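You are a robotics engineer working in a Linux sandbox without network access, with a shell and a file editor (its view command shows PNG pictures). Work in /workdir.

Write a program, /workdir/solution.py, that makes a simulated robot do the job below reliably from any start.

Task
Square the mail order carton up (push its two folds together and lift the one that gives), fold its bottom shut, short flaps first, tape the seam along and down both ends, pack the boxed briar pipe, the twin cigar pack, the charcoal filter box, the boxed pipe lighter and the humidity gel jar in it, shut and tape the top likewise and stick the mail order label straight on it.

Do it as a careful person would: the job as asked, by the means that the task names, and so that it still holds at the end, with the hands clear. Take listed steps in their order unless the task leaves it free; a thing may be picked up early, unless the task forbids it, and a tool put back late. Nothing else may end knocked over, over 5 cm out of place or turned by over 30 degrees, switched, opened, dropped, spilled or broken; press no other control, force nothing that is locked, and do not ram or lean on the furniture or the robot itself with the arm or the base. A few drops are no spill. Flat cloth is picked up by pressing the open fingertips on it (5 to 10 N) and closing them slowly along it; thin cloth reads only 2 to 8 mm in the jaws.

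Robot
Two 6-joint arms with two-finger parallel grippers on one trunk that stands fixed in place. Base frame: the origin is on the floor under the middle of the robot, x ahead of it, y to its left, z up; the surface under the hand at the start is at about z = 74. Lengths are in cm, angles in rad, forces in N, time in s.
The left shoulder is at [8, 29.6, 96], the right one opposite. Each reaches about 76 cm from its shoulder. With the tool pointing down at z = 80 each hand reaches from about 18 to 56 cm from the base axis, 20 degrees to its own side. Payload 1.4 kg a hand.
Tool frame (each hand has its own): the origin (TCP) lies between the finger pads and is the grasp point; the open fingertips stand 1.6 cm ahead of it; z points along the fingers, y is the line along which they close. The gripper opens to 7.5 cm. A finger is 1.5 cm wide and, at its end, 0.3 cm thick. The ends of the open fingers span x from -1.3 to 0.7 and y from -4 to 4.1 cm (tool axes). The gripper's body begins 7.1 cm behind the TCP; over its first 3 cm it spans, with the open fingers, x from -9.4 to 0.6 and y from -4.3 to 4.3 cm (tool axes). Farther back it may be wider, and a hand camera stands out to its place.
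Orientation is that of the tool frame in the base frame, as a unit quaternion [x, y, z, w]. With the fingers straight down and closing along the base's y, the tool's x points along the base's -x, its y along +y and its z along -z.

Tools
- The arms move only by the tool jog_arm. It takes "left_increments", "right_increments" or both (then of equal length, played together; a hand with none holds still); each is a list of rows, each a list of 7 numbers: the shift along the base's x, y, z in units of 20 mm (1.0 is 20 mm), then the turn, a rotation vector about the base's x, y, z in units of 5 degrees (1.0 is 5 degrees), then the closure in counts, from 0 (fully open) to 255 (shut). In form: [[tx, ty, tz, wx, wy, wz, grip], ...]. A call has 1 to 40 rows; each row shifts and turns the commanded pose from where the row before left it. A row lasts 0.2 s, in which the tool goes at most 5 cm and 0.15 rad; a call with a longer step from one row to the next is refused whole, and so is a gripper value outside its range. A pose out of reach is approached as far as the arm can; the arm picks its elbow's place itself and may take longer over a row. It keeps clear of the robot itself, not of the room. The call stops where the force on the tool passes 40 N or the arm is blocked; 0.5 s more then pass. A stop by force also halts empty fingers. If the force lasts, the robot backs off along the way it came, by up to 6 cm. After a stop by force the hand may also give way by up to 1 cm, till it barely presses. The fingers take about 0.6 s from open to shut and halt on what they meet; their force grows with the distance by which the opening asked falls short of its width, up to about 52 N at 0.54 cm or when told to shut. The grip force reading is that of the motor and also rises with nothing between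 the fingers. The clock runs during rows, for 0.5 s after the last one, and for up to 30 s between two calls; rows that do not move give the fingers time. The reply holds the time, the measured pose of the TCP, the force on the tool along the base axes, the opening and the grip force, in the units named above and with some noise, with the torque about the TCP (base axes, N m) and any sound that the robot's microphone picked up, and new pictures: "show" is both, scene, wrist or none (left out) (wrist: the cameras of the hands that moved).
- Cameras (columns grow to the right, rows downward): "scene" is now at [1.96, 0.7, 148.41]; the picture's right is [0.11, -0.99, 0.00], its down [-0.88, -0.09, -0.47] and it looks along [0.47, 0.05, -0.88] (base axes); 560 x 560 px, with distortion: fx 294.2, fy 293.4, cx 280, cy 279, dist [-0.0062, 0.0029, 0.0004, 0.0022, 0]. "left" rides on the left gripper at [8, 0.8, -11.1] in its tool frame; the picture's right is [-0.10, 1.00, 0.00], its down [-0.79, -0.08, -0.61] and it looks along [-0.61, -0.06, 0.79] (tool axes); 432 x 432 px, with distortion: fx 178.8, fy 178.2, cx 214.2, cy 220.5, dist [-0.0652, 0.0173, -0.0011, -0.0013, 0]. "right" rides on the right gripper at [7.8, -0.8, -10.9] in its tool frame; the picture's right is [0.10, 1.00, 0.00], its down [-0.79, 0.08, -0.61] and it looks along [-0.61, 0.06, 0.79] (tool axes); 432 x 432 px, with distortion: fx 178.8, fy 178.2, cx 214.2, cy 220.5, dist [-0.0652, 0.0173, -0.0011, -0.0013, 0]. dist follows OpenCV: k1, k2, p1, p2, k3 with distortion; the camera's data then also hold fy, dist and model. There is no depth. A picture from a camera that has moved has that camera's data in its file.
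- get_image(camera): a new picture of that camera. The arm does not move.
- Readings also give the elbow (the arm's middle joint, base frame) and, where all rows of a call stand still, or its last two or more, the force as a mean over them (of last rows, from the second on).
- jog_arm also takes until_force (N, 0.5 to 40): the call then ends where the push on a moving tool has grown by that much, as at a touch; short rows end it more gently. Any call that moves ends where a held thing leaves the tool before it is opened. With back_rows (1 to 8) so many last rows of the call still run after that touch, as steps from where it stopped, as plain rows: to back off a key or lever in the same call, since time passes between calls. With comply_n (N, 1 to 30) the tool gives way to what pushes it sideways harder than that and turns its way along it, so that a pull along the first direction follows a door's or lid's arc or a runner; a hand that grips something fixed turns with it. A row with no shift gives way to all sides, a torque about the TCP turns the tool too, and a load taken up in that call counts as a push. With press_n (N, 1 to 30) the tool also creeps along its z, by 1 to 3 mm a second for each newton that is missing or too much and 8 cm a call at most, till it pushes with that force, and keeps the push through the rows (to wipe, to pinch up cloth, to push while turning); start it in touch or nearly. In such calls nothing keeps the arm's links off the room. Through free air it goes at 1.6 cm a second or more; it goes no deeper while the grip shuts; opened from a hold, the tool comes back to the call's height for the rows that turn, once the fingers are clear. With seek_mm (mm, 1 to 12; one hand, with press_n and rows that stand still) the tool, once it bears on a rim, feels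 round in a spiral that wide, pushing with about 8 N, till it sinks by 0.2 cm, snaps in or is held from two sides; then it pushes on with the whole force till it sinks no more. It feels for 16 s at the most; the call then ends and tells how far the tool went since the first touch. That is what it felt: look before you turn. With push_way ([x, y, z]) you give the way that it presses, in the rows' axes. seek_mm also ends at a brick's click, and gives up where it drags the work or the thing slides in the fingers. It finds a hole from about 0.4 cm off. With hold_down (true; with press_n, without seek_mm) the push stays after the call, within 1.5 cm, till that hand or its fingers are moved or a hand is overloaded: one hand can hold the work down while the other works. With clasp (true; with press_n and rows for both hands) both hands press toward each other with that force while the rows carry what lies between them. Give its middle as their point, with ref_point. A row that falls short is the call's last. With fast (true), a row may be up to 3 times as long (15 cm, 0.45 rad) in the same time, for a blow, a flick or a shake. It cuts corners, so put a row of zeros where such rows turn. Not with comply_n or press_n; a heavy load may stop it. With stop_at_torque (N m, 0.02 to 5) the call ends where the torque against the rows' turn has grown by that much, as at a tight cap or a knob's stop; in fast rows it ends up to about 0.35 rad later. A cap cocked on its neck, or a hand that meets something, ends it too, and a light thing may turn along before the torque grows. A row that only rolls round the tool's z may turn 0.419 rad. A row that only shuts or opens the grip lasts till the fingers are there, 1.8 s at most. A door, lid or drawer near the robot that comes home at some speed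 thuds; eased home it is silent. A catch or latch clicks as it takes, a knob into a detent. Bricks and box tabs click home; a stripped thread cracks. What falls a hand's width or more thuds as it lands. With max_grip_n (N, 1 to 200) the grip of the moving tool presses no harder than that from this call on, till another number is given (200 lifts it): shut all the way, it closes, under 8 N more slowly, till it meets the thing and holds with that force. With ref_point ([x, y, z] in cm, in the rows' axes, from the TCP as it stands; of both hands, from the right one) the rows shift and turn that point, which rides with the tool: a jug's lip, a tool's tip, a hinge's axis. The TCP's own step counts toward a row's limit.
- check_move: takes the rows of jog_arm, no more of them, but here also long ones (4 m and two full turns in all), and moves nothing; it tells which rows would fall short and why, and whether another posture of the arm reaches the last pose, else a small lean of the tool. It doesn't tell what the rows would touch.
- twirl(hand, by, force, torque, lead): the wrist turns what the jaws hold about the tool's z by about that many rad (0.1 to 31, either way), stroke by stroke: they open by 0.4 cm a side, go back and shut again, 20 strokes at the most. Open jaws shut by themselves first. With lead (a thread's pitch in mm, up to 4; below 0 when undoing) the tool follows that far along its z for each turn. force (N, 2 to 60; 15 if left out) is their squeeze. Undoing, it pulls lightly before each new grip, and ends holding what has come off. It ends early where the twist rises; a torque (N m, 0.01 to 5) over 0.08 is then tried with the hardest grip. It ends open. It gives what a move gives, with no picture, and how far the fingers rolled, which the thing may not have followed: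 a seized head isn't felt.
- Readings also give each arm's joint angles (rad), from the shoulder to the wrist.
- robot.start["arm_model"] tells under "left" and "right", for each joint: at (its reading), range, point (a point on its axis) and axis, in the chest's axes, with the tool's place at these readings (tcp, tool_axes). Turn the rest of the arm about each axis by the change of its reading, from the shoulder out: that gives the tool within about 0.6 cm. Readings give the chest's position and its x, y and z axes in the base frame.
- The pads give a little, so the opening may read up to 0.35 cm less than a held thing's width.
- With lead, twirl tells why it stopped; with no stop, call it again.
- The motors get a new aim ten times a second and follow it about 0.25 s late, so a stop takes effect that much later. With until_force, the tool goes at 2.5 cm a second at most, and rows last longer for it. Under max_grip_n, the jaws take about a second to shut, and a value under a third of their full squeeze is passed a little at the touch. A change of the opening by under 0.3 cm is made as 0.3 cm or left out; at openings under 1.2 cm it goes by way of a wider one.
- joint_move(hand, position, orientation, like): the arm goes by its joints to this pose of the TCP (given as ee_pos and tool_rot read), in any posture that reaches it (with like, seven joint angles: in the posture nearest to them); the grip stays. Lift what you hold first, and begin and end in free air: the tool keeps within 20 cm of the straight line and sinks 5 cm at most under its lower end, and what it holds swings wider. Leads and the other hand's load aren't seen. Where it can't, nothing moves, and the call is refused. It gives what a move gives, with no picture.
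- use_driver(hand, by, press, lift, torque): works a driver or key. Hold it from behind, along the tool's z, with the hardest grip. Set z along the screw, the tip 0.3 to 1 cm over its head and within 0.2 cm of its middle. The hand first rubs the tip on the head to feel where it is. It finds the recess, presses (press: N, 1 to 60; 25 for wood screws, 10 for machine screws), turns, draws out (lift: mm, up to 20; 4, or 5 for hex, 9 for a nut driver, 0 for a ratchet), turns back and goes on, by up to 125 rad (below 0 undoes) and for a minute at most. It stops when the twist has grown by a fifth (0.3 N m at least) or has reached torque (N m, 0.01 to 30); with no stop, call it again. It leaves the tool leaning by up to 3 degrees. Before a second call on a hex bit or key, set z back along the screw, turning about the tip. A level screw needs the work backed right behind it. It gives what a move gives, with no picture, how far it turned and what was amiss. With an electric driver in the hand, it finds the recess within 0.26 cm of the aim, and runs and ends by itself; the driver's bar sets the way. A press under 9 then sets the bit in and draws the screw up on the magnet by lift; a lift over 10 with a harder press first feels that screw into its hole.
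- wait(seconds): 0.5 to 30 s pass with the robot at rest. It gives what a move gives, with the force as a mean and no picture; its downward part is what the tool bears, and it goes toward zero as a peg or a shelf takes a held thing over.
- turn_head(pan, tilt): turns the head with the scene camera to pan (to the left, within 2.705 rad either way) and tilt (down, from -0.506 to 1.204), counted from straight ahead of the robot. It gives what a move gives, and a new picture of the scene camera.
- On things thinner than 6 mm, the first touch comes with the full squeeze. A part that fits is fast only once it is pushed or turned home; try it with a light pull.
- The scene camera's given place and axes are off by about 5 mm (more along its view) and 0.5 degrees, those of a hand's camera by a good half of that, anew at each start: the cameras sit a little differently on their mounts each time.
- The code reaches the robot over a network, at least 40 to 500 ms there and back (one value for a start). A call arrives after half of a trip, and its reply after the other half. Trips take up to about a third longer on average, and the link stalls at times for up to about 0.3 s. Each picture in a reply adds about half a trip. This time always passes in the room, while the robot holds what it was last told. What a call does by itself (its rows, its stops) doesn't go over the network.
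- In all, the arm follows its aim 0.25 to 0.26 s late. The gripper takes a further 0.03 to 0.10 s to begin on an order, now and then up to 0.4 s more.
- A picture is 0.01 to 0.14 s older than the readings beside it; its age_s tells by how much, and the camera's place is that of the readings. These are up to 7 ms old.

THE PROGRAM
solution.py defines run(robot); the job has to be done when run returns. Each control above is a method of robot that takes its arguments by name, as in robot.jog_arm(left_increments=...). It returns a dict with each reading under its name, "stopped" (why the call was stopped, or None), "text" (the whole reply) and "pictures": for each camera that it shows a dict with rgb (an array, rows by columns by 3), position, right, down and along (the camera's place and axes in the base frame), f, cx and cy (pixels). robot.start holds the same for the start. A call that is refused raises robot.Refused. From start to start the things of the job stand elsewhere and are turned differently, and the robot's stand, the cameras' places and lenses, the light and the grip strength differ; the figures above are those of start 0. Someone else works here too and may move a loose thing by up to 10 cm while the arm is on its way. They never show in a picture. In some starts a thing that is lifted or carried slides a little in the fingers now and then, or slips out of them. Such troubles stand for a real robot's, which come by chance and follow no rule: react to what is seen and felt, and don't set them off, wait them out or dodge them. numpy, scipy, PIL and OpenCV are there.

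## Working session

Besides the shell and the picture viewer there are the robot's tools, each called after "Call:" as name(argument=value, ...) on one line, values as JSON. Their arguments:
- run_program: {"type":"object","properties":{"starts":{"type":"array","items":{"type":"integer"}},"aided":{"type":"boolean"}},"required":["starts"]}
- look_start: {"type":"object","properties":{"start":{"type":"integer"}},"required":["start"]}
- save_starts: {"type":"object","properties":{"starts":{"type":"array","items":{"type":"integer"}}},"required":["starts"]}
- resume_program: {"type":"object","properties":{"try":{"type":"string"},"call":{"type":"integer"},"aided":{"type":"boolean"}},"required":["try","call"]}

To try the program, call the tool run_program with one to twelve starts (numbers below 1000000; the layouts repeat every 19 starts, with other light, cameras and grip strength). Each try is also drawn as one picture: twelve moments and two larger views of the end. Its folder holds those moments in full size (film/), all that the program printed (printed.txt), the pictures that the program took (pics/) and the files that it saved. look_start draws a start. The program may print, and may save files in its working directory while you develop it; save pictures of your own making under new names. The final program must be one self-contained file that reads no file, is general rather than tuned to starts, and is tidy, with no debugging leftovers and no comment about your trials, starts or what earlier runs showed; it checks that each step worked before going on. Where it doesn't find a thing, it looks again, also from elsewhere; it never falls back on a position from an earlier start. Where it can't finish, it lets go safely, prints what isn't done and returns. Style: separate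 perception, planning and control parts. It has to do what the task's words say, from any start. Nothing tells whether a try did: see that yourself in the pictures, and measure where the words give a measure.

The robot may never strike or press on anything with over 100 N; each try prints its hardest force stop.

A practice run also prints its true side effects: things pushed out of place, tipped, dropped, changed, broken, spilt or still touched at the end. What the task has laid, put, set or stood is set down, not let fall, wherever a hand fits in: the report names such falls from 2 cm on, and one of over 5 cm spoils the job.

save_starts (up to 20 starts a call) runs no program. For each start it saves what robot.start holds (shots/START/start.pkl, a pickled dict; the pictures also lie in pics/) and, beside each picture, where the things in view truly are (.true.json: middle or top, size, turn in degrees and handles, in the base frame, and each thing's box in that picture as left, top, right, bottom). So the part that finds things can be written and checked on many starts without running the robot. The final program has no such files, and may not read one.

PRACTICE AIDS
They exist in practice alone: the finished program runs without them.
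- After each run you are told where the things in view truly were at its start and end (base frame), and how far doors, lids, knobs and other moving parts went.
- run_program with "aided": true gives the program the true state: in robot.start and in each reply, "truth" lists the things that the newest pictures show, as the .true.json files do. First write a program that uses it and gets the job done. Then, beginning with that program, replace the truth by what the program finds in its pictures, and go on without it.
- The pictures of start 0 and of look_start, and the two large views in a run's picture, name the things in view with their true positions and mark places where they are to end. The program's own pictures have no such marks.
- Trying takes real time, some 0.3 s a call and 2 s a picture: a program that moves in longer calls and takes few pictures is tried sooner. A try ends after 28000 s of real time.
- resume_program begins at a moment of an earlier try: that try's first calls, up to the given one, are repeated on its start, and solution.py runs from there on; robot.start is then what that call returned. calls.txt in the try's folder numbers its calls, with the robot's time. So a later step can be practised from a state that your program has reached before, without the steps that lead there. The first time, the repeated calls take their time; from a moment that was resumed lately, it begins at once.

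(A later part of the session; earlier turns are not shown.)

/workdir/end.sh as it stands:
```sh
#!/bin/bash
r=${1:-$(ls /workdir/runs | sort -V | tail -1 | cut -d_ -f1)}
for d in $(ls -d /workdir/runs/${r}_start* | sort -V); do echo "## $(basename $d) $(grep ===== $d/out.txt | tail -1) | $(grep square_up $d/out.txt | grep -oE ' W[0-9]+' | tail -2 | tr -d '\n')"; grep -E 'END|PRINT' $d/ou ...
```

Call:
run_program(starts=[0,1,5,7,8,9,10,11,13,14,16,17], aided=true)

```text
start 0: the program ran to its end; ended at 1162 s after 494 calls; force stops 0; side effects: none; picture: runs/072_start0/film.png
truly, at the start (base frame, cm): mail order carton middle [42.8, -0.1, 74.2], turned -88.0 degrees; boxed briar pipe middle [44.4, 19.7, 75.9], turned -165.0 degrees; mail order carton inside top [38.4, -0.3, 82.8], turned -88.0 degrees; twin cigar pack middle [31.8, 36.4, 75.3], turned -160.0 degrees; charcoal filter box middle [23.6, 16.2, 75.7], turned -39.0 degrees; boxed pipe lighter middle [40.1, 27.8, 75.4], turned -156.0 degrees; humidity gel jar middle [32.1, 24.3, 75.9], turned -75.0 degrees; mail order label middle [65.2, -36.1, 81.5], turned -83.0 degrees; mail order carton back bottom flap middle [33.9, -17.4, 75.2], turned to 0.0 degrees (shut 90.0, open 0.0); mail order carton front bottom flap middle [33.4, -0.4, 74.2], turned to 0.0 degrees (shut 90.0, open 0.0); mail order carton left bottom flap middle [33.7, 3.6, 74.9], turned to 0.0 degrees (shut 90.0, open 0.0); mail order carton left wall middle [42.7, 3.9, 74.9], turned to 2.0 degrees (shut 90.0, open 0.0); mail order carton back wall middle [43.3, -17.1, 75.2], turned to 178.0 degrees (shut 90.0, open 0.0); mail order carton left top flap middle [51.7, 4.1, 74.9], turned to 0.0 degrees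 (shut 90.0, open 0.0); mail order carton back top flap middle [52.7, -16.9, 75.2], turned to 0.0 degrees (shut 90.0, open 0.0); mail order carton front top flap middle [52.2, 0.1, 74.2], turned to 0.0 degrees (shut 90.0, open 0.0)
truly, at the end (base frame, cm): mail order carton middle [50.5, -5.3, 79.2], turned -41.0 degrees; mail order label middle [47.0, -9.5, 84.5], turned -130.0 degrees; red tape gun middle [43.5, -55.3, 76.9], turned 22.0 degrees
truly, parts that move: mail order carton back bottom flap turns from 90 (shut) to 0 (open) degrees: 0 at the start, -4.2 to 90 on the way, 90 at the end; mail order carton front bottom flap turns from 90 (shut) to 0 (open) degrees: 0 at the start, -0.1 to 90.3 on the way, 90 at the end; mail order carton left bottom flap turns from 90 (shut) to 0 (open) degrees: 0 at the start, 0 to 138.4 on the way, 89.7 at the end; mail order carton left wall turns from 90 (shut) to 0 (open) degrees: 2 at the start, 2 to 110.7 on the way, 88.4 at the end; mail order carton back wall turns from 90 (shut) to 0 (open) degrees: 178 at the start, 69.3 to 178 on the way, 91.6 at the end; mail order carton left top flap turns from 90 (shut) to 0 (open) degrees: 0 at the start, -1.4 to 123.7 on the way, 89.9 at the end; mail order carton back top flap turns from 90 (shut) to 0 (open) degrees: 0 at the start, -0.7 to 90.3 on the way, 90.2 at the end; mail order carton front top flap turns from 90 (shut) to 0 (open) degrees: 0 at the start, -3.4 to 90.1 on the way, 90.1 at the end

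start 1: the program ran to its end; ended at 1165 s after 476 calls; force stops 0; side effects: none; picture: runs/072_start1/film.png
truly, at the start (base frame, cm): mail order carton middle [35.7, -12.4, 74.2], turned -98.0 degrees; boxed briar pipe middle [61.5, 14.1, 75.9], turned -130.0 degrees; mail order carton inside top [31.3, -11.8, 82.8], turned -98.0 degrees; twin cigar pack middle [44.8, 16.9, 75.3], turned 67.0 degrees; charcoal filter box middle [33.7, 3.7, 75.7], turned -7.0 degrees; boxed pipe lighter middle [34.4, 25.0, 75.4], turned -48.0 degrees; humidity gel jar middle [25.3, 9.3, 75.9], turned -55.0 degrees; mail order label middle [47.4, -50.9, 81.5], turned -98.0 degrees; mail order carton back wall middle [33.3, -29.2, 75.2], turned to 178.0 degrees (shut 90.0, open 0.0); mail order carton back bottom flap middle [24.0, -27.9, 75.2], turned to 0.0 degrees (shut 90.0, open 0.0); mail order carton back top flap middle [42.6, -30.6, 75.2], turned to 0.0 degrees (shut 90.0, open 0.0); mail order carton front bottom flap middle [26.4, -11.1, 74.2], turned to 0.0 degrees (shut 90.0, open 0.0); mail order carton left wall middle [36.3, -8.4, 74.9], turned to 2.0 degrees (shut 90.0, open 0.0); mail order carton left bottom flap middle [27.4, -7.2, 74.9], turned to 0.0 degrees (shut 90.0, open 0.0); mail order carton front top flap middle [45.0, -13.7, 74.2], turned to 0.0 degrees (shut 90.0, open 0.0); mail order carton left top flap middle [45.2, -9.7, 74.9], turned to 0.0 degrees (shut 90.0, open 0.0)
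truly, at the end (base frame, cm): mail order carton middle [49.9, -7.2, 79.2], turned -46.0 degrees; mail order label middle [45.7, -10.2, 84.6], turned -136.0 degrees; red tape gun middle [31.1, -63.1, 76.9], turned 4.0 degrees; label feeder middle [49.9, -51.3, 77.7], turned -98.0 degrees
truly, parts that move: mail order carton back wall turns from 90 (shut) to 0 (open) degrees: 178 at the start, 69.7 to 178 on the way, 91.6 at the end; mail order carton back bottom flap turns from 90 (shut) to 0 (open) degrees: 0 at the start, -4.5 to 90.1 on the way, 90 at the end; mail order carton back top flap turns from 90 (shut) to 0 (open) degrees: 0 at the start, -2.3 to 90.3 on the way, 90.2 at the end; mail order carton front bottom flap turns from 90 (shut) to 0 (open) degrees: 0 at the start, -0.8 to 90.3 on the way, 90 at the end; mail order carton left wall turns from 90 (shut) to 0 (open) degrees: 2 at the start, 2 to 110.3 on the way, 88.4 at the end; mail order carton left bottom flap turns from 90 (shut) to 0 (open) degrees: 0 at the start, 0 to 138.5 on the way, 89.7 at the end; mail order carton front top flap turns from 90 (shut) to 0 (open) degrees: 0 at the start, -2.7 to 90.3 on the way, 90.2 at the end; mail order carton left top flap turns from 90 (shut) to 0 (open) degrees: 0 at the start, -1.4 to 120.7 on the way, 89.9 at the end

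start 5: the program ran to its end; ended at 1165 s after 520 calls; force stops 0; side effects: none; picture: runs/072_start5/film.png
truly, at the start (base frame, cm): mail order carton middle [45.3, -7.8, 74.2], turned -57.0 degrees; boxed briar pipe middle [66.0, 13.5, 75.9], turned 26.0 degrees; mail order carton inside top [41.6, -10.2, 82.8], turned -57.0 degrees; twin cigar pack middle [51.7, 20.7, 75.3], turned -76.0 degrees; charcoal filter box middle [44.1, 13.9, 75.7], turned -75.0 degrees; boxed pipe lighter middle [60.3, 28.6, 75.4], turned -11.0 degrees; humidity gel jar middle [33.8, 15.0, 75.9], turned 126.0 degrees; mail order label middle [74.2, -41.8, 81.5], turned -95.0 degrees; mail order carton left bottom flap middle [35.6, -9.4, 74.9], turned to 0.0 degrees (shut 90.0, open 0.0); mail order carton front bottom flap middle [37.5, -12.9, 74.2], turned to 0.0 degrees (shut 90.0, open 0.0); mail order carton left wall middle [43.1, -4.4, 74.9], turned to 2.0 degrees (shut 90.0, open 0.0); mail order carton back bottom flap middle [46.8, -27.1, 75.2], turned to 0.0 degrees (shut 90.0, open 0.0); mail order carton left top flap middle [50.6, 0.5, 74.9], turned to 0.0 degrees (shut 90.0, open 0.0); mail order carton front top flap middle [53.2, -2.6, 74.2], turned to 0.0 degrees (shut 90.0, open 0.0); mail order carton back wall middle [54.7, -22.0, 75.2], turned to 178.0 degrees (shut 90.0, open 0.0); mail order carton back top flap middle [62.5, -16.8, 75.2], turned to 0.0 degrees (shut 90.0, open 0.0)
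truly, at the end (base frame, cm): mail order carton middle [49.7, -0.7, 79.2], turned -28.0 degrees; mail order label middle [46.7, -4.8, 84.6], turned -119.0 degrees
truly, parts that move: mail order carton left bottom flap turns from 90 (shut) to 0 (open) degrees: 0 at the start, 0 to 129.8 on the way, 89.7 at the end; mail order carton front bottom flap turns from 90 (shut) to 0 (open) degrees: 0 at the start, -0.5 to 90.3 on the way, 90 at the end; mail order carton left wall turns from 90 (shut) to 0 (open) degrees: 2 at the start, 2 to 110.4 on the way, 89.4 at the end; mail order carton back bottom flap turns from 90 (shut) to 0 (open) degrees: 0 at the start, -4 to 90.2 on the way, 90 at the end; mail order carton left top flap turns from 90 (shut) to 0 (open) degrees: 0 at the start, -2.2 to 114.4 on the way, 89.9 at the end; mail order carton front top flap turns from 90 (shut) to 0 (open) degrees: 0 at the start, -2.8 to 90.2 on the way, 90.2 at the end; mail order carton back wall turns from 90 (shut) to 0 (open) degrees: 178 at the start, 69.6 to 178 on the way, 90.6 at the end; mail order carton back top flap turns from 90 (shut) to 0 (open) degrees: 0 at the start, -2.2 to 90.3 on the way, 90.2 at the end

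start 7: the program ran to its end; ended at 1107 s after 518 calls; force stops 0; side effects: none; picture: runs/072_start7/film.png
truly, at the start (base frame, cm): mail order carton middle [43.3, -2.9, 74.2], turned -72.0 degrees; boxed briar pipe middle [60.4, 32.0, 75.9], turned 88.0 degrees; mail order carton inside top [39.0, -4.2, 82.8], turned -72.0 degrees; twin cigar pack middle [49.2, 29.6, 75.3], turned -72.0 degrees; charcoal filter box middle [37.8, 15.9, 75.7], turned -33.0 degrees; boxed pipe lighter middle [60.4, 17.6, 75.4], turned 57.0 degrees; humidity gel jar middle [37.4, 25.6, 75.9], turned 74.0 degrees; mail order label middle [68.3, -33.8, 81.5], turned -103.0 degrees; mail order carton front bottom flap middle [34.4, -5.7, 74.2], turned to 0.0 degrees (shut 90.0, open 0.0); mail order carton left bottom flap middle [33.5, -1.8, 74.9], turned to 0.0 degrees (shut 90.0, open 0.0); mail order carton back bottom flap middle [39.5, -21.9, 75.2], turned to 0.0 degrees (shut 90.0, open 0.0); mail order carton left wall middle [42.1, 1.0, 74.9], turned to 2.0 degrees (shut 90.0, open 0.0); mail order carton back wall middle [48.4, -19.1, 75.2], turned to 178.0 degrees (shut 90.0, open 0.0); mail order carton front top flap middle [52.3, 0.0, 74.2], turned to 0.0 degrees (shut 90.0, open 0.0); mail order carton left top flap middle [50.7, 3.7, 74.9], turned to 0.0 degrees (shut 90.0, open 0.0); mail order carton back top flap middle [57.4, -16.2, 75.2], turned to 0.0 degrees (shut 90.0, open 0.0)
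truly, at the end (base frame, cm): mail order carton middle [52.3, 0.0, 79.2], turned -30.0 degrees; mail order label middle [49.4, -4.6, 84.5], turned -122.0 degrees
truly, parts that move: mail order carton front bottom flap turns from 90 (shut) to 0 (open) degrees: 0 at the start, 0 to 90.3 on the way, 90 at the end; mail order carton left bottom flap turns from 90 (shut) to 0 (open) degrees: 0 at the start, 0 to 131 on the way, 89.7 at the end; mail order carton back bottom flap turns from 90 (shut) to 0 (open) degrees: 0 at the start, -6.3 to 90.2 on the way, 90 at the end; mail order carton left wall turns from 90 (shut) to 0 (open) degrees: 2 at the start, 2 to 110.6 on the way, 89.5 at the end; mail order carton back wall turns from 90 (shut) to 0 (open) degrees: 178 at the start, 69.4 to 178 on the way, 90.5 at the end; mail order carton front top flap turns from 90 (shut) to 0 (open) degrees: 0 at the start, -2.9 to 90.2 on the way, 90.2 at the end; mail order carton left top flap turns from 90 (shut) to 0 (open) degrees: 0 at the start, -1.3 to 118.6 on the way, 89.9 at the end; mail order carton back top flap turns from 90 (shut) to 0 (open) degrees: 0 at the start, -0.6 to 90.3 on the way, 90.2 at the end

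start 8: the program ran to its end; ended at 1499 s after 645 calls; force stops 0; side effects: none; picture: runs/072_start8/film.png
truly, at the start (base frame, cm): boxed briar pipe middle [67.5, 20.6, 75.9], turned 70.0 degrees; mail order carton inside top [37.9, 0.8, 82.8], turned -102.0 degrees; twin cigar pack middle [57.3, 33.3, 75.3], turned -64.0 degrees; charcoal filter box middle [67.0, -2.5, 75.7], turned -136.0 degrees; boxed pipe lighter middle [43.1, 29.0, 75.4], turned -3.0 degrees; humidity gel jar middle [42.1, 19.1, 75.9], turned 162.0 degrees; mail order label middle [60.5, -36.8, 81.5], turned -101.0 degrees; mail order carton back bottom flap middle [29.5, -14.8, 75.2], turned to 0.0 degrees (shut 90.0, open 0.0); mail order carton left bottom flap middle [34.3, 5.6, 74.9], turned to 0.0 degrees (shut 90.0, open 0.0); mail order carton front bottom flap middle [33.1, 1.8, 74.2], turned to 0.0 degrees (shut 90.0, open 0.0); mail order carton back wall middle [38.7, -16.8, 75.2], turned to 178.0 degrees (shut 90.0, open 0.0); mail order carton left wall middle [43.1, 3.8, 74.9], turned to 2.0 degrees (shut 90.0, open 0.0); mail order carton back top flap middle [47.9, -18.7, 75.2], turned to 0.0 degrees (shut 90.0, open 0.0); mail order carton left top flap middle [51.9, 1.9, 74.9], turned to 0.0 degrees (shut 90.0, open 0.0); mail order carton front top flap middle [51.5, -2.1, 74.2], turned to 0.0 degrees (shut 90.0, open 0.0)
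truly, at the end (base frame, cm): mail order carton middle [53.1, -3.2, 79.2], turned -31.0 degrees; boxed briar pipe middle [49.4, -15.3, 76.5], turned 149.0 degrees; twin cigar pack middle [53.1, -10.1, 76.0], turned 150.0 degrees; charcoal filter box middle [51.1, -9.1, 79.0], turned 148.0 degrees; boxed pipe lighter middle [47.9, -14.1, 79.8], turned -31.0 degrees; humidity gel jar middle [57.1, -12.6, 79.3], turned -164.0 degrees; mail order label middle [60.5, -36.8, 81.5], turned -101.0 degrees
truly, parts that move: mail order carton back bottom flap turns from 90 (shut) to 0 (open) degrees: 0 at the start, -6.2 to 90.3 on the way, 90 at the end; mail order carton left bottom flap turns from 90 (shut) to 0 (open) degrees: 0 at the start, 0 to 138.6 on the way, 89.7 at the end; mail order carton front bottom flap turns from 90 (shut) to 0 (open) degrees: 0 at the start, 0 to 90.3 on the way, 90 at the end; mail order carton back wall turns from 90 (shut) to 0 (open) degrees: 178 at the start, 68.7 to 178 on the way, 90.9 at the end; mail order carton left wall turns from 90 (shut) to 0 (open) degrees: 2 at the start, 2 to 111.3 on the way, 89.1 at the end; mail order carton back top flap turns from 90 (shut) to 0 (open) degrees: 0 at the start, -2.4 to 90.3 on the way, 90.2 at the end; mail order carton left top flap turns from 90 (shut) to 0 (open) degrees: 0 at the start, -1.3 to 111.4 on the way, 90 at the end; mail order carton front top flap turns from 90 (shut) to 0 (open) degrees: 0 at the start, -4 to 90.2 on the way, 90.2 at the end

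start 9: the program ran to its end; ended at 1068 s after 459 calls; force stops 0; side effects: none; picture: runs/072_start9/film.png
truly, at the start (base frame, cm): mail order carton middle [37.0, 3.4, 74.2], turned -98.0 degrees; boxed briar pipe middle [58.5, 10.2, 75.9], turned -84.0 degrees; mail order carton inside top [32.6, 4.0, 82.8], turned -98.0 degrees; twin cigar pack middle [38.0, 39.1, 75.3], turned -84.0 degrees; charcoal filter box middle [46.7, 32.5, 75.7], turned 101.0 degrees; boxed pipe lighter middle [58.4, 27.5, 75.4], turned 21.0 degrees; humidity gel jar middle [27.9, 29.9, 75.9], turned -30.0 degrees; mail order label middle [48.9, -35.1, 81.5], turned -98.0 degrees; red tape gun middle [32.0, -47.0, 76.9], turned 2.0 degrees; label feeder middle [51.5, -35.4, 77.7], turned -98.0 degrees; mail order carton right wall middle [34.2, -17.4, 74.5], turned to 2.0 degrees (shut 90.0, open 0.0); mail order carton right bottom flap middle [25.2, -16.2, 74.5], turned to -0.0 degrees (shut 90.0, open 0.0); mail order carton back wall middle [34.7, -13.4, 75.2], turned to 178.0 degrees (shut 90.0, open 0.0); mail order carton back bottom flap middle [25.4, -12.1, 75.2], turned to 0.0 degrees (shut 90.0, open 0.0); mail order carton back top flap middle [44.0, -14.7, 75.2], turned to 0.0 degrees (shut 90.0, open 0.0)
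truly, at the end (base frame, cm): mail order carton middle [50.4, -5.3, 79.2], turned -42.0 degrees; mail order label middle [47.5, -8.1, 84.6], turned -132.0 degrees; red tape gun middle [30.5, -47.0, 76.9], turned 11.0 degrees
truly, parts that move: mail order carton right wall turns from 90 (shut) to 0 (open) degrees: 2 at the start, 2 to 111 on the way, 88.5 at the end; mail order carton right bottom flap turns from 90 (shut) to 0 (open) degrees: -0 at the start, -0 to 149.1 on the way, 89.7 at the end; mail order carton back wall turns from 90 (shut) to 0 (open) degrees: 178 at the start, 69 to 178 on the way, 91.5 at the end; mail order carton back bottom flap turns from 90 (shut) to 0 (open) degrees: 0 at the start, -6.3 to 90 on the way, 90 at the end; mail order carton back top flap turns from 90 (shut) to 0 (open) degrees: 0 at the start, -1.2 to 90.3 on the way, 90.2 at the end; mail order carton left wall turns from 90 (shut) to 0 (open) degrees: 2 at the start, 2 to 111 on the way, 88.5 at the end; mail order carton left top flap turns from 90 (shut) to 0 (open) degrees: 0 at the start, -1.3 to 117.9 on the way, 90 at the end; mail order carton left bottom flap turns from 90 (shut) to 0 (open) degrees: 0 at the start, 0 to 137.8 on the way, 89.7 at the end

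start 10: the program ran to its end; ended at 503 s after 221 calls; force stops 0; side effects: none; picture: runs/072_start10/film.png
truly, at the start (base frame, cm): mail order carton middle [40.7, -4.7, 74.2], turned -95.0 degrees; boxed briar pipe middle [62.9, -18.9, 75.9], turned -102.0 degrees; mail order carton inside top [36.2, -4.3, 82.8], turned -95.0 degrees; twin cigar pack middle [66.2, 7.6, 75.3], turned 164.0 degrees; charcoal filter box middle [57.0, 22.9, 75.7], turned 102.0 degrees; boxed pipe lighter middle [67.3, -3.5, 75.4], turned -131.0 degrees; humidity gel jar middle [65.0, 21.0, 75.9], turned -21.0 degrees; mail order label middle [63.2, -53.0, 81.5], turned -111.0 degrees; mail order carton back bottom flap middle [29.8, -20.8, 75.2], turned to 0.0 degrees (shut 90.0, open 0.0); mail order carton back wall middle [39.2, -21.6, 75.2], turned to 178.0 degrees (shut 90.0, open 0.0); mail order carton front bottom flap middle [31.3, -3.9, 74.2], turned to 0.0 degrees (shut 90.0, open 0.0); mail order carton left bottom flap middle [32.1, 0.1, 74.9], turned to 0.0 degrees (shut 90.0, open 0.0); mail order carton back top flap middle [48.5, -22.5, 75.2], turned to 0.0 degrees (shut 90.0, open 0.0); mail order carton left wall middle [41.0, -0.7, 74.9], turned to 2.0 degrees (shut 90.0, open 0.0); mail order carton front top flap middle [50.0, -5.5, 74.2], turned to 0.0 degrees (shut 90.0, open 0.0); mail order carton left top flap middle [50.0, -1.5, 74.9], turned to 0.0 degrees (shut 90.0, open 0.0)
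truly, at the end (base frame, cm): mail order carton middle [43.9, 2.1, 87.6], turned -96.0 degrees; boxed briar pipe middle [67.4, 26.2, 75.9], turned 0.0 degrees; mail order carton inside top [52.5, 1.1, 92.1], turned -96.0 degrees; twin cigar pack middle [59.0, 33.8, 75.3], turned -180.0 degrees; charcoal filter box middle [47.5, 36.3, 75.7], turned 90.0 degrees; mail order label middle [63.2, -53.0, 81.5], turned -111.0 degrees; mail order carton left bottom flap middle [51.9, 8.9, 96.6], turned to 0.0 degrees (shut 90.0, open 0.0); mail order carton front bottom flap middle [43.9, 2.1, 97.0], turned to 0.0 degrees (shut 90.0, open 0.0); red tape gun middle [40.2, -55.0, 76.9], turned -1.0 degrees; mail order carton left wall middle [51.9, 8.9, 87.6], turned to 54.4 degrees (shut 90.0, open 0.0); mail order carton right bottom flap middle [48.8, -16.3, 96.6], turned to -1.2 degrees (shut 90.0, open 0.0)
truly, parts that move: mail order carton back bottom flap turns from 90 (shut) to 0 (open) degrees: 0 at the start, -5.2 to 8.7 on the way, -1.4 at the end; mail order carton back wall turns from 90 (shut) to 0 (open) degrees: 178 at the start, 69.8 to 178 on the way, 125.6 at the end; mail order carton front bottom flap turns from 90 (shut) to 0 (open) degrees: 0 at the start, 0 to 0 on the way, 0 at the end; mail order carton left bottom flap turns from 90 (shut) to 0 (open) degrees: 0 at the start, 0 to 0 on the way, 0 at the end; mail order carton back top flap turns from 90 (shut) to 0 (open) degrees: 0 at the start, 0 to 5.5 on the way, 0.9 at the end; mail order carton left wall turns from 90 (shut) to 0 (open) degrees: 2 at the start, 2 to 110.2 on the way, 54.4 at the end; mail order carton front top flap turns from 90 (shut) to 0 (open) degrees: 0 at the start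, 0 to 0 on the way, 0 at the end; mail order carton left top flap turns from 90 (shut) to 0 (open) degrees: 0 at the start, 0 to 0.7 on the way, 0.7 at the end

start 11: the program ran to its end; ended at 1030 s after 473 calls; force stops 0; side effects: none; picture: runs/072_start11/film.png
truly, at the start (base frame, cm): mail order carton middle [31.1, 4.1, 74.2], turned -59.0 degrees; boxed briar pipe middle [51.5, 30.1, 75.9], turned 31.0 degrees; mail order carton inside top [27.3, 1.9, 82.8], turned -59.0 degrees; twin cigar pack middle [46.7, 47.7, 75.3], turned 126.0 degrees; charcoal filter box middle [54.7, 14.5, 75.7], turned -146.0 degrees; boxed pipe lighter middle [25.2, 37.6, 75.4], turned 78.0 degrees; humidity gel jar middle [27.8, 26.1, 75.9], turned -18.0 degrees; mail order label middle [60.1, -30.4, 81.5], turned -112.0 degrees; mail order carton front bottom flap middle [23.0, -0.7, 74.2], turned to 0.0 degrees (shut 90.0, open 0.0); mail order carton left bottom flap middle [21.3, 3.0, 74.9], turned to 0.0 degrees (shut 90.0, open 0.0); mail order carton back bottom flap middle [31.7, -15.3, 75.2], turned to 0.0 degrees (shut 90.0, open 0.0); mail order carton left wall middle [29.1, 7.6, 74.9], turned to 2.0 degrees (shut 90.0, open 0.0); mail order carton back wall middle [39.8, -10.5, 75.2], turned to 178.0 degrees (shut 90.0, open 0.0); mail order carton front top flap middle [39.2, 8.9, 74.2], turned to 0.0 degrees (shut 90.0, open 0.0); mail order carton left top flap middle [36.8, 12.2, 74.9], turned to 0.0 degrees (shut 90.0, open 0.0); mail order carton back top flap middle [47.9, -5.7, 75.2], turned to 0.0 degrees (shut 90.0, open 0.0)
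truly, at the end (base frame, cm): mail order carton middle [50.0, -1.4, 79.2], turned -34.0 degrees; mail order label middle [46.3, -4.9, 84.6], turned -124.0 degrees; red tape gun middle [39.6, -48.2, 76.9], turned -3.0 degrees
truly, parts that move: mail order carton front bottom flap turns from 90 (shut) to 0 (open) degrees: 0 at the start, -1.1 to 90.3 on the way, 90 at the end; mail order carton left bottom flap turns from 90 (shut) to 0 (open) degrees: 0 at the start, 0 to 129.6 on the way, 89.7 at the end; mail order carton back bottom flap turns from 90 (shut) to 0 (open) degrees: 0 at the start, -6 to 90.3 on the way, 90 at the end; mail order carton left wall turns from 90 (shut) to 0 (open) degrees: 2 at the start, 2 to 111 on the way, 88.4 at the end; mail order carton back wall turns from 90 (shut) to 0 (open) degrees: 178 at the start, 69 to 178 on the way, 91.6 at the end; mail order carton front top flap turns from 90 (shut) to 0 (open) degrees: 0 at the start, -3.7 to 89.8 on the way, 89.8 at the end; mail order carton left top flap turns from 90 (shut) to 0 (open) degrees: 0 at the start, -1.4 to 116.2 on the way, 89.9 at the end; mail order carton back top flap turns from 90 (shut) to 0 (open) degrees: 0 at the start, -0.9 to 90.3 on the way, 90.2 at the end

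start 13: the program ran to its end; ended at 1037 s after 463 calls; force stops 0; side effects: none; picture: runs/072_start13/film.png
truly, at the start (base frame, cm): mail order carton middle [42.6, 4.1, 74.2], turned -101.0 degrees; boxed briar pipe middle [51.7, 35.2, 75.9], turned -85.0 degrees; mail order carton inside top [38.3, 5.0, 82.8], turned -101.0 degrees; twin cigar pack middle [43.8, 31.0, 75.3], turned -93.0 degrees; charcoal filter box middle [35.2, 28.3, 75.7], turned -115.0 degrees; boxed pipe lighter middle [30.2, 41.8, 75.4], turned 45.0 degrees; humidity gel jar middle [25.6, 32.8, 75.9], turned -81.0 degrees; mail order label middle [68.4, -28.1, 81.5], turned -104.0 degrees; mail order carton back bottom flap middle [30.1, -10.7, 75.2], turned to 0.0 degrees (shut 90.0, open 0.0); mail order carton back wall middle [39.3, -12.5, 75.2], turned to 178.0 degrees (shut 90.0, open 0.0); mail order carton front bottom flap middle [33.4, 6.0, 74.2], turned to 0.0 degrees (shut 90.0, open 0.0); mail order carton left bottom flap middle [34.6, 9.8, 74.9], turned to 0.0 degrees (shut 90.0, open 0.0); mail order carton left wall middle [43.4, 8.0, 74.9], turned to 2.0 degrees (shut 90.0, open 0.0); mail order carton back top flap middle [48.4, -14.4, 75.2], turned to 0.0 degrees (shut 90.0, open 0.0); mail order carton front top flap middle [51.8, 2.2, 74.2], turned to 0.0 degrees (shut 90.0, open 0.0); mail order carton left top flap middle [52.3, 6.2, 74.9], turned to 0.0 degrees (shut 90.0, open 0.0)
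truly, at the end (base frame, cm): mail order carton middle [47.7, -8.1, 79.2], turned -49.0 degrees; mail order label middle [43.9, -11.3, 84.6], turned -140.0 degrees; red tape gun middle [45.5, -44.4, 76.9], turned 36.0 degrees; mail order carton back top flap middle [38.1, -17.0, 84.3], turned to 90.2 degrees (shut 90.0, open 0.0)
truly, parts that move: mail order carton back bottom flap turns from 90 (shut) to 0 (open) degrees: 0 at the start, -5.8 to 90.3 on the way, 90 at the end; mail order carton back wall turns from 90 (shut) to 0 (open) degrees: 178 at the start, 69.5 to 178 on the way, 91.4 at the end; mail order carton front bottom flap turns from 90 (shut) to 0 (open) degrees: 0 at the start, -0.6 to 90.3 on the way, 90 at the end; mail order carton left bottom flap turns from 90 (shut) to 0 (open) degrees: 0 at the start, 0 to 133 on the way, 89.7 at the end; mail order carton left wall turns from 90 (shut) to 0 (open) degrees: 2 at the start, 2 to 110.5 on the way, 88.6 at the end; mail order carton back top flap turns from 90 (shut) to 0 (open) degrees: 0 at the start, -1.3 to 90.3 on the way, 90.2 at the end; mail order carton front top flap turns from 90 (shut) to 0 (open) degrees: 0 at the start, -2.5 to 90.3 on the way, 90.2 at the end; mail order carton left top flap turns from 90 (shut) to 0 (open) degrees: 0 at the start, -1.2 to 120.5 on the way, 90 at the end

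start 14: the program ran to its end; ended at 1288 s after 513 calls; force stops 0; side effects: none; picture: runs/072_start14/film.png
truly, at the start (base frame, cm): mail order carton middle [47.5, 2.0, 74.2], turned -93.0 degrees; boxed briar pipe middle [68.4, 19.7, 75.9], turned -28.0 degrees; mail order carton inside top [43.1, 2.2, 82.8], turned -93.0 degrees; twin cigar pack middle [59.0, 34.3, 75.3], turned 73.0 degrees; charcoal filter box middle [49.0, 43.2, 75.7], turned -147.0 degrees; boxed pipe lighter middle [45.7, 21.8, 75.4], turned -101.0 degrees; humidity gel jar middle [34.9, 23.8, 75.9], turned 72.0 degrees; mail order label middle [62.4, -35.5, 81.5], turned -93.0 degrees; mail order carton front bottom flap middle [38.2, 2.5, 74.2], turned to 0.0 degrees (shut 90.0, open 0.0); mail order carton back bottom flap middle [37.2, -14.5, 75.2], turned to 0.0 degrees (shut 90.0, open 0.0); mail order carton left bottom flap middle [38.8, 6.5, 74.9], turned to 0.0 degrees (shut 90.0, open 0.0); mail order carton back wall middle [46.6, -15.0, 75.2], turned to 178.0 degrees (shut 90.0, open 0.0); mail order carton left wall middle [47.8, 6.0, 74.9], turned to 2.0 degrees (shut 90.0, open 0.0); mail order carton front top flap middle [56.9, 1.4, 74.2], turned to 0.0 degrees (shut 90.0, open 0.0); mail order carton back top flap middle [55.9, -15.5, 75.2], turned to 0.0 degrees (shut 90.0, open 0.0); mail order carton left top flap middle [56.7, 5.4, 74.9], turned to 0.0 degrees (shut 90.0, open 0.0)
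truly, at the end (base frame, cm): mail order carton middle [51.5, 0.1, 79.2], turned -27.0 degrees; mail order label middle [48.8, -4.5, 84.5], turned -117.0 degrees; red tape gun middle [46.4, -48.3, 76.9], turned 7.0 degrees
truly, parts that move: mail order carton front bottom flap turns from 90 (shut) to 0 (open) degrees: 0 at the start, -0.3 to 90.3 on the way, 90 at the end; mail order carton back bottom flap turns from 90 (shut) to 0 (open) degrees: 0 at the start, -4.9 to 90.2 on the way, 90 at the end; mail order carton left bottom flap turns from 90 (shut) to 0 (open) degrees: 0 at the start, 0 to 133.7 on the way, 89.7 at the end; mail order carton back wall turns from 90 (shut) to 0 (open) degrees: 178 at the start, 69.4 to 178 on the way, 90.8 at the end; mail order carton left wall turns from 90 (shut) to 0 (open) degrees: 2 at the start, 2 to 110.6 on the way, 89.2 at the end; mail order carton front top flap turns from 90 (shut) to 0 (open) degrees: 0 at the start, -3 to 90.3 on the way, 90.2 at the end; mail order carton back top flap turns from 90 (shut) to 0 (open) degrees: 0 at the start, -2.1 to 90.3 on the way, 90.2 at the end; mail order carton left top flap turns from 90 (shut) to 0 (open) degrees: 0 at the start, -1.5 to 116.6 on the way, 90 at the end

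start 16: the program ran to its end; ended at 1228 s after 551 calls; force stops 0; side effects: none; picture: runs/072_start16/film.png
truly, at the start (base frame, cm): boxed briar pipe middle [65.8, 5.6, 75.9], turned 116.0 degrees; mail order carton inside top [36.0, -12.1, 82.8], turned -102.0 degrees; twin cigar pack middle [48.3, 4.9, 75.3], turned 176.0 degrees; charcoal filter box middle [61.5, -6.4, 75.7], turned -61.0 degrees; boxed pipe lighter middle [54.2, 21.8, 75.4], turned 12.0 degrees; humidity gel jar middle [30.5, 13.1, 75.9], turned -5.0 degrees; mail order label middle [49.1, -52.4, 81.5], turned -102.0 degrees; mail order carton back bottom flap middle [27.5, -27.6, 75.2], turned to 0.0 degrees (shut 90.0, open 0.0); mail order carton back wall middle [36.7, -29.6, 75.2], turned to 178.0 degrees (shut 90.0, open 0.0); mail order carton front bottom flap middle [31.2, -11.0, 74.2], turned to 0.0 degrees (shut 90.0, open 0.0); mail order carton back top flap middle [45.8, -31.7, 75.2], turned to 0.0 degrees (shut 90.0, open 0.0); mail order carton left bottom flap middle [32.4, -7.2, 74.9], turned to 0.0 degrees (shut 90.0, open 0.0); mail order carton left wall middle [41.2, -9.1, 74.9], turned to 2.0 degrees (shut 90.0, open 0.0); mail order carton front top flap middle [49.5, -15.1, 74.2], turned to 0.0 degrees (shut 90.0, open 0.0); mail order carton left top flap middle [50.0, -11.1, 74.9], turned to 0.0 degrees (shut 90.0, open 0.0); label feeder middle [51.6, -52.9, 77.7], turned -102.0 degrees
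truly, at the end (base frame, cm): mail order carton middle [50.6, -6.1, 79.2], turned -40.0 degrees; mail order label middle [46.8, -9.8, 84.6], turned -129.0 degrees; red tape gun middle [31.4, -62.6, 76.9], turned -1.0 degrees; label feeder middle [51.6, -52.9, 77.7], turned -102.0 degrees
truly, parts that move: mail order carton back bottom flap turns from 90 (shut) to 0 (open) degrees: 0 at the start, -6.7 to 90 on the way, 90 at the end; mail order carton back wall turns from 90 (shut) to 0 (open) degrees: 178 at the start, 68.9 to 178 on the way, 91.2 at the end; mail order carton front bottom flap turns from 90 (shut) to 0 (open) degrees: 0 at the start, -0.1 to 90.3 on the way, 90 at the end; mail order carton back top flap turns from 90 (shut) to 0 (open) degrees: 0 at the start, -1.1 to 90.3 on the way, 90.2 at the end; mail order carton left bottom flap turns from 90 (shut) to 0 (open) degrees: 0 at the start, 0 to 129.1 on the way, 89.7 at the end; mail order carton left wall turns from 90 (shut) to 0 (open) degrees: 2 at the start, 2 to 111.1 on the way, 88.8 at the end; mail order carton front top flap turns from 90 (shut) to 0 (open) degrees: 0 at the start, -3.8 to 90.2 on the way, 90.2 at the end; mail order carton left top flap turns from 90 (shut) to 0 (open) degrees: 0 at the start, -1.4 to 115.7 on the way, 89.9 at the end

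start 17: the program ran to its end; ended at 1421 s after 596 calls; force stops 0; side effects: none; picture: runs/072_start17/film.png
truly, at the start (base frame, cm): boxed briar pipe middle [43.2, -30.4, 75.9], turned -130.0 degrees; mail order carton inside top [21.7, -16.9, 82.8], turned -122.0 degrees; twin cigar pack middle [50.5, -4.4, 75.3], turned -139.0 degrees; charcoal filter box middle [42.5, 3.3, 75.7], turned 90.0 degrees; boxed pipe lighter middle [31.0, 13.5, 75.4], turned -137.0 degrees; humidity gel jar middle [41.9, 16.0, 75.9], turned 11.0 degrees; mail order label middle [20.4, -59.2, 81.5], turned -122.0 degrees; mail order carton back top flap middle [24.3, -38.6, 75.2], turned to 0.0 degrees (shut 90.0, open 0.0); mail order carton back wall middle [16.4, -33.6, 75.2], turned to 178.0 degrees (shut 90.0, open 0.0); mail order carton front top flap middle [33.4, -24.2, 74.2], turned to 0.0 degrees (shut 90.0, open 0.0); mail order carton left top flap middle [35.2, -20.6, 74.9], turned to 0.0 degrees (shut 90.0, open 0.0); mail order carton left wall middle [27.6, -15.8, 74.9], turned to 2.0 degrees (shut 90.0, open 0.0); mail order carton back bottom flap middle [8.5, -28.6, 75.2], turned to 0.0 degrees (shut 90.0, open 0.0); mail order carton front bottom flap middle [17.5, -14.2, 74.2], turned to 0.0 degrees (shut 90.0, open 0.0); label feeder middle [22.6, -60.6, 77.7], turned -122.0 degrees; mail order carton left bottom flap middle [20.0, -11.0, 74.9], turned to 0.0 degrees (shut 90.0, open 0.0)
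truly, at the end (base frame, cm): mail order carton middle [45.1, -0.3, 79.2], turned -7.0 degrees; mail order label middle [44.3, -5.6, 84.6], turned -93.0 degrees; label feeder middle [22.6, -60.6, 77.7], turned -122.0 degrees; red tape gun middle [0.6, -62.1, 76.9], turned -23.0 degrees
truly, parts that move: mail order carton back top flap turns from 90 (shut) to 0 (open) degrees: 0 at the start, -2.2 to 90.3 on the way, 90.2 at the end; mail order carton back wall turns from 90 (shut) to 0 (open) degrees: 178 at the start, 68 to 178 on the way, 91.5 at the end; mail order carton front top flap turns from 90 (shut) to 0 (open) degrees: 0 at the start, -2.5 to 90.3 on the way, 90.2 at the end; mail order carton left top flap turns from 90 (shut) to 0 (open) degrees: 0 at the start, -1.4 to 115.3 on the way, 90 at the end; mail order carton left wall turns from 90 (shut) to 0 (open) degrees: 2 at the start, 2 to 112 on the way, 88.5 at the end; mail order carton back bottom flap turns from 90 (shut) to 0 (open) degrees: 0 at the start, -8 to 90.2 on the way, 90 at the end; mail order carton front bottom flap turns from 90 (shut) to 0 (open) degrees: 0 at the start, -0.9 to 90.3 on the way, 90 at the end; mail order carton left bottom flap turns from 90 (shut) to 0 (open) degrees: 0 at the start, 0 to 137.2 on the way, 89.7 at the end
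```

```bash
cd /workdir && ./end.sh 072 | cut -c1-260
```

```text
## 072_start0 487 ===== 14 put the tape gun back |  W111 W45
329 PRINT Trouble: stopped in row 4 (left hand): the held thing left the tool; the commanded pose is now the measured one.
488 END ok
## 072_start1 469 ===== 14 put the tape gun back |  W110 W45
470 END ok
## 072_start5 498 ===== 14 put the tape gun back |  W110 W45
97 PRINT Trouble: the flat carton is not in its place.
514 END ok
## 072_start7 499 ===== 14 put the tape gun back |  W111 W45
515 END ok
## 072_start8 461 ===== 12 tape the top |  W111 W46
505 PRINT Trouble: the top is not taped from end to end.
551 PRINT Trouble: the top is not taped from end to end.
597 PRINT Trouble: the top is not taped from end to end.
643 PRINT Trouble: the top is not taped from end to end.
644 END TROUBLE the top is not taped from end to end
## 072_start9 452 ===== 14 put the tape gun back |  W111 W46
453 END ok
## 072_start10 171 ===== 3 fold the bottom shut |  W110 W45
144 PRINT Trouble: the flat carton is not in its place.
189 PRINT Trouble: the left hand cannot get at the carton.
198 PRINT Trouble: the left hand cannot get at the carton.
207 PRINT Trouble: the left hand cannot get at the carton.
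216 PRINT Trouble: the left hand cannot get at the carton.
220 END TROUBLE the left hand cannot get at the carton
## 072_start11 451 ===== 14 put the tape gun back |  W111 W45
467 END ok
## 072_start13 456 ===== 14 put the tape gun back |  W110 W45
269 PRINT Trouble: the gel jar is not where it was seen.
457 END ok
## 072_start14 494 ===== 14 put the tape gun back |  W111 W45
423 PRINT Trouble: the top is not taped from end to end.
510 END ok
## 072_start16 544 ===== 14 put the tape gun back |  W111 W46
359 PRINT Trouble: not found: filter box.
545 END ok
## 072_start17 585 ===== 14 put the tape gun back |  W112 W46
145 PRINT Trouble: the flat carton is not in its place.
236 PRINT Trouble: a flap did not fold.
247 PRINT Trouble: the flap is not in the fingers.
593 END ok
```

```bash
cd /workdir && cat lg.sh; ./lg.sh 8 455 510 072 | cut -c1-200
```

```text
#!/bin/bash
# lg.sh START FROM TO [run]
r=${4:-$(ls /workdir/runs | sort -V | tail -1 | cut -d_ -f1)}
echo "## $1"; awk -v a=$2 -v b=$3 '$1+0>=a && $1+0<=b' /workdir/runs/${r}_start$1/out.txt | sed 's/; the commanded.*//; s/the arm would meet/meet/; s/ and [0-9.]* rad//; s/err .* > /e/; s/  */ /g' | cut -c1-140
## 8
456 bring_to_t247 L(-1.0,0.4,-0.5) nt42 
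457 glide178 L(-0.5,-0.2,-0.1) 
458 bring_to_t249/release199 L(-0.3,0.0,-0.0)w3.08 nt32 
459 bring_to_t249/release200 L(-0.3,0.1,-0.2) 
461 SEE 1 (49.2,-10.5,57.1) s91 [32 86 43 86] e(-0.1,0.1,0.0)0.2
461 ===== 12 tape the top
462 plan fetch_gun267 r 0.0 10
465 CONFIRM tape gun 1 (50.3,-56.1,26.2) tap(-0.1,-0.1,0.2)
466 fetch_gun267/pick142 R(-0.1,-0.1,-0.2) 
467 fetch_gun267/pick143 R(-0.3,0.1,-0.5) 
468 fetch_gun267/pick144 R(-0.2,-0.0,-0.5)w2.17 
469 fetch_gun267/pick150 R(-0.0,-0.1,-0.6) 
469 plan hold_shut270 l 0.1 20 10
471 SEE 1 (49.2,-10.6,57.0) s91 [32 86 43 86] e(-0.1,0.1,0.0)0.2
472 hold_shut271 L(-0.1,0.1,0.4) 
473 hold_shut273 L(1.7,0.5,0.7) nt48 
474 hold_shut273 L(0.3,0.7,-1.6) nt77 ft75 
475 hold_shut273 L(-0.2,-0.0,-0.8) lt90 nt90 ft82 
476 hold_shut273 L(-0.6,-0.4,-0.6) 
476 plan tape311 r 0.0
479 SEE 1 (48.4,-10.7,58.7) s91 [89 90 89 90] e(-0.2,0.1,0.0)0.2
480 roll_tape284 R(-0.4,0.1,0.1) 
481 roll_tape284 R(-0.2,0.2,-0.6) rsnap, rip 
482 mount_edge303 R(-0.3,0.3,0.1) ft90 rip 
483 roll_tape284 R(0.1,0.0,-0.0) rrip 
484 tape315 L(-0.1,0.2,-0.4) 
484 plan tape316 l 0.1 10 0 34 6
486 SEE 1 (48.4,-10.6,58.5) s91 [89 90 89 90] e(-0.1,0.1,0.0)0.2
487 roll_tape284 R(-0.6,0.6,-0.3) rrrip 
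488 tape319 L(-0.2,0.5,-0.7) 
489 roll_tape284 R(-0.7,-0.1,-0.5) rip 
490 roll_tape284 R(-0.0,-1.4,-0.5) 
491 roll_tape284 R(1.0,1.1,1.8) snap 
492 roll_tape284 R(-0.7,0.0,-0.5) 
493 tape322 L(0.1,0.2,0.2) 
497 set_down297/put159 R(-0.4,-0.3,-0.2) 
498 set_down297/put160 R(-0.6,0.2,-0.9) 
499 set_down297/put161 R(-0.5,0.1,-0.5) 
500 set_down297/put164 
501 set_down297/put165 R(-1.2,1.5,-0.3)w6.44 
502 set_down297/put166 R(-0.2,0.1,-0.8) 
504 SEE 1 (48.5,-10.6,58.7) s91 [89 90 89 90] e(-0.1,0.1,0.0)0.1
505 PRINT Trouble: the top is not taped from end to end.
506 attempt35/let_go215 L(-0.0,0.4,-0.0) R(-0.3,0.0,0.0) 
507 SEE 1 (48.5,-10.6,58.7) s90 [89 90 89 90] e(-0.1,0.1,0.0)0.1
508 plan fetch_gun267 r 0.0 10
```

```bash
cd /workdir && ./lg.sh 10 130 200 072 | cut -c1-200; grep layout runs/072_start10/out.txt
```

```text
## 10
130 set_down297/put161 L(-0.3,0.1,-0.3) 
131 set_down297/put164 
132 set_down297/put165 L(-0.3,0.1,-0.5)w6.78 
133 set_down297/put166 L(0.1,0.2,-0.5) 
135 layout (44.0,4.0,-5.0) (42.0,-10.0,0.0) (42.0,-20.0,0.0) (48.0,-12.0,52.0) (50.0,-14.0,10.0) (46.0,4.0,0.0) (44.0,-24.0,10.0) (48.0,-10.
135 ===== 2 square the carton up
135 plan bring_to_o95 l 0.0 0 15 0 0
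136 plan bring_to_o95 r 0.0 0 15 0 0
140 CONFIRM flat carton 1 (40.8,-4.8,-5.2) 
141 bring_to_o95/drag_to182 L(-0.3,-0.1,-0.3) R(-0.1,-0.2,-0.3) 
144 PRINT Trouble: the flat carton is not in its place.
145 attempt35/let_go215 L(-0.1,0.0,0.0) 
145 plan bring_to_o95 l 0.0 0 15 0 0
146 plan bring_to_o95 r 0.0 0 15 0 0
150 CONFIRM flat carton 1 (42.8,1.1,-5.9) 
151 bring_to_o95/drag_to182 L(-0.1,0.0,-0.3) R(0.1,-0.2,-0.3) 
154 plan crack_fold126 l 0.0 0 0 45 0
155 plan crack_fold126 r 0.0 0 0 35 0
159 CONFIRM flat carton 1 (43.0,2.3,-5.5) 
160 crack_fold128 L(-0.0,0.1,0.2) R(0.1,-0.1,0.1) 
161 crack_fold129 R(-0.1,0.0,-0.2) 
162 crack_fold130 L(-0.1,0.1,-0.2) R(-0.3,1.0,0.1) 
163 crack_fold134 R(-0.4,1.2,0.4) 
164 crack_fold136 R(-0.4,-1.6,-0.2) 
165 crack_fold134 L(-0.0,-0.4,-0.1) R(-0.5,1.5,0.7) W15 
166 crack_fold136 L(0.1,0.0,-0.3) R(0.0,0.3,0.1) W38 
167 square_up117 R(-0.1,0.4,-0.4) W110 
168 square_up118 L(-0.1,-0.1,-0.2) R(-0.1,0.1,-0.0) W45 
171 SEE 1 (43.2,2.6,-5.7) s44L [ 0 0 -1 0] e(0.2,-0.1,-0.1)0.3
171 ===== 3 fold the bottom shut
171 plan stand_up150 r 0.9 40 -25
173 SEE 1 (43.2,2.6,-5.6) s44L [ 1 0 -1 0] e(0.1,-0.2,-0.1)0.4
174 stand_up151 R(0.0,0.1,-0.1) 
175 stand_up152 R(0.0,-0.0,0.0)w2.08 fb-4 
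176 stand_up153 R(-0.1,0.2,-0.4)w0.27 W41 
177 stand_up160 R(1.5,0.5,0.7) W64 
178 stand_up162 R(1.5,-0.1,1.0) W52 fb3 
179 stand_up166 R(1.3,0.3,1.0) W60 fb9 
180 stand_up166 R(-1.1,-0.1,1.0) nt6 
181 stand_up166 R(0.7,-0.0,1.0) W56 nt1 
182 stand_up170/release199 R(0.3,-0.1,0.6)w3.97 fb1 
183 stand_up170/release200 R(1.1,0.2,0.8) 
185 SEE 1 (50.2,-3.5,-6.3) s54 [0 3 1 0] e(0.0,-0.1,0.1)0.1
185 plan fold_left_208 r 1.4 20 -63
187 SEE 1 (50.1,-3.5,-6.5) s54 [0 2 2 0] e(-0.1,-0.0,0.1)0.2
188 fold_left_208/pinch191 R(0.1,0.0,0.4) 
189 fold_left_208/pinch192 R(-0.1,-0.0,0.2)w0.27 
189 plan push_flap191 l 26.8 8 0
189 PRINT Trouble: the left hand cannot get at the carton.
190 attempt35/let_go215 R(0.0,-0.0,0.1) fb-2 
191 attempt35/back_off224 R(-0.1,-0.0,0.1)w2.78 
192 attempt35/back_off226 R(1.1,0.0,-0.4) 
194 SEE 1 (50.2,-3.5,-6.6) s54 [ 0 4 -1 0] e(0.0,-0.1,0.1)0.1
194 plan fold_left_208 r 1.3 20 -63
196 SEE 1 (50.2,-3.6,-6.6) s54 [ 0 3 -1 0] e(-0.1,-0.0,0.1)0.1
197 fold_left_208/pinch191 R(-0.0,0.1,0.2) 
198 fold_left_208/pinch192 R(-0.0,0.1,0.2)w0.27 
198 plan push_flap191 l 27.3 8 0
198 PRINT Trouble: the left hand cannot get at the carton.
199 attempt35/let_go215 
200 attempt35/back_off224 R(-0.1,0.1,0.2)w2.78 
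135 layout (44.0,4.0,-5.0) (42.0,-10.0,0.0) (42.0,-20.0,0.0) (48.0,-12.0,52.0) (50.0,-14.0,10.0) (46.0,4.0,0.0) (44.0,-24.0,10.0) (48.0,-10.0,55.0)
```

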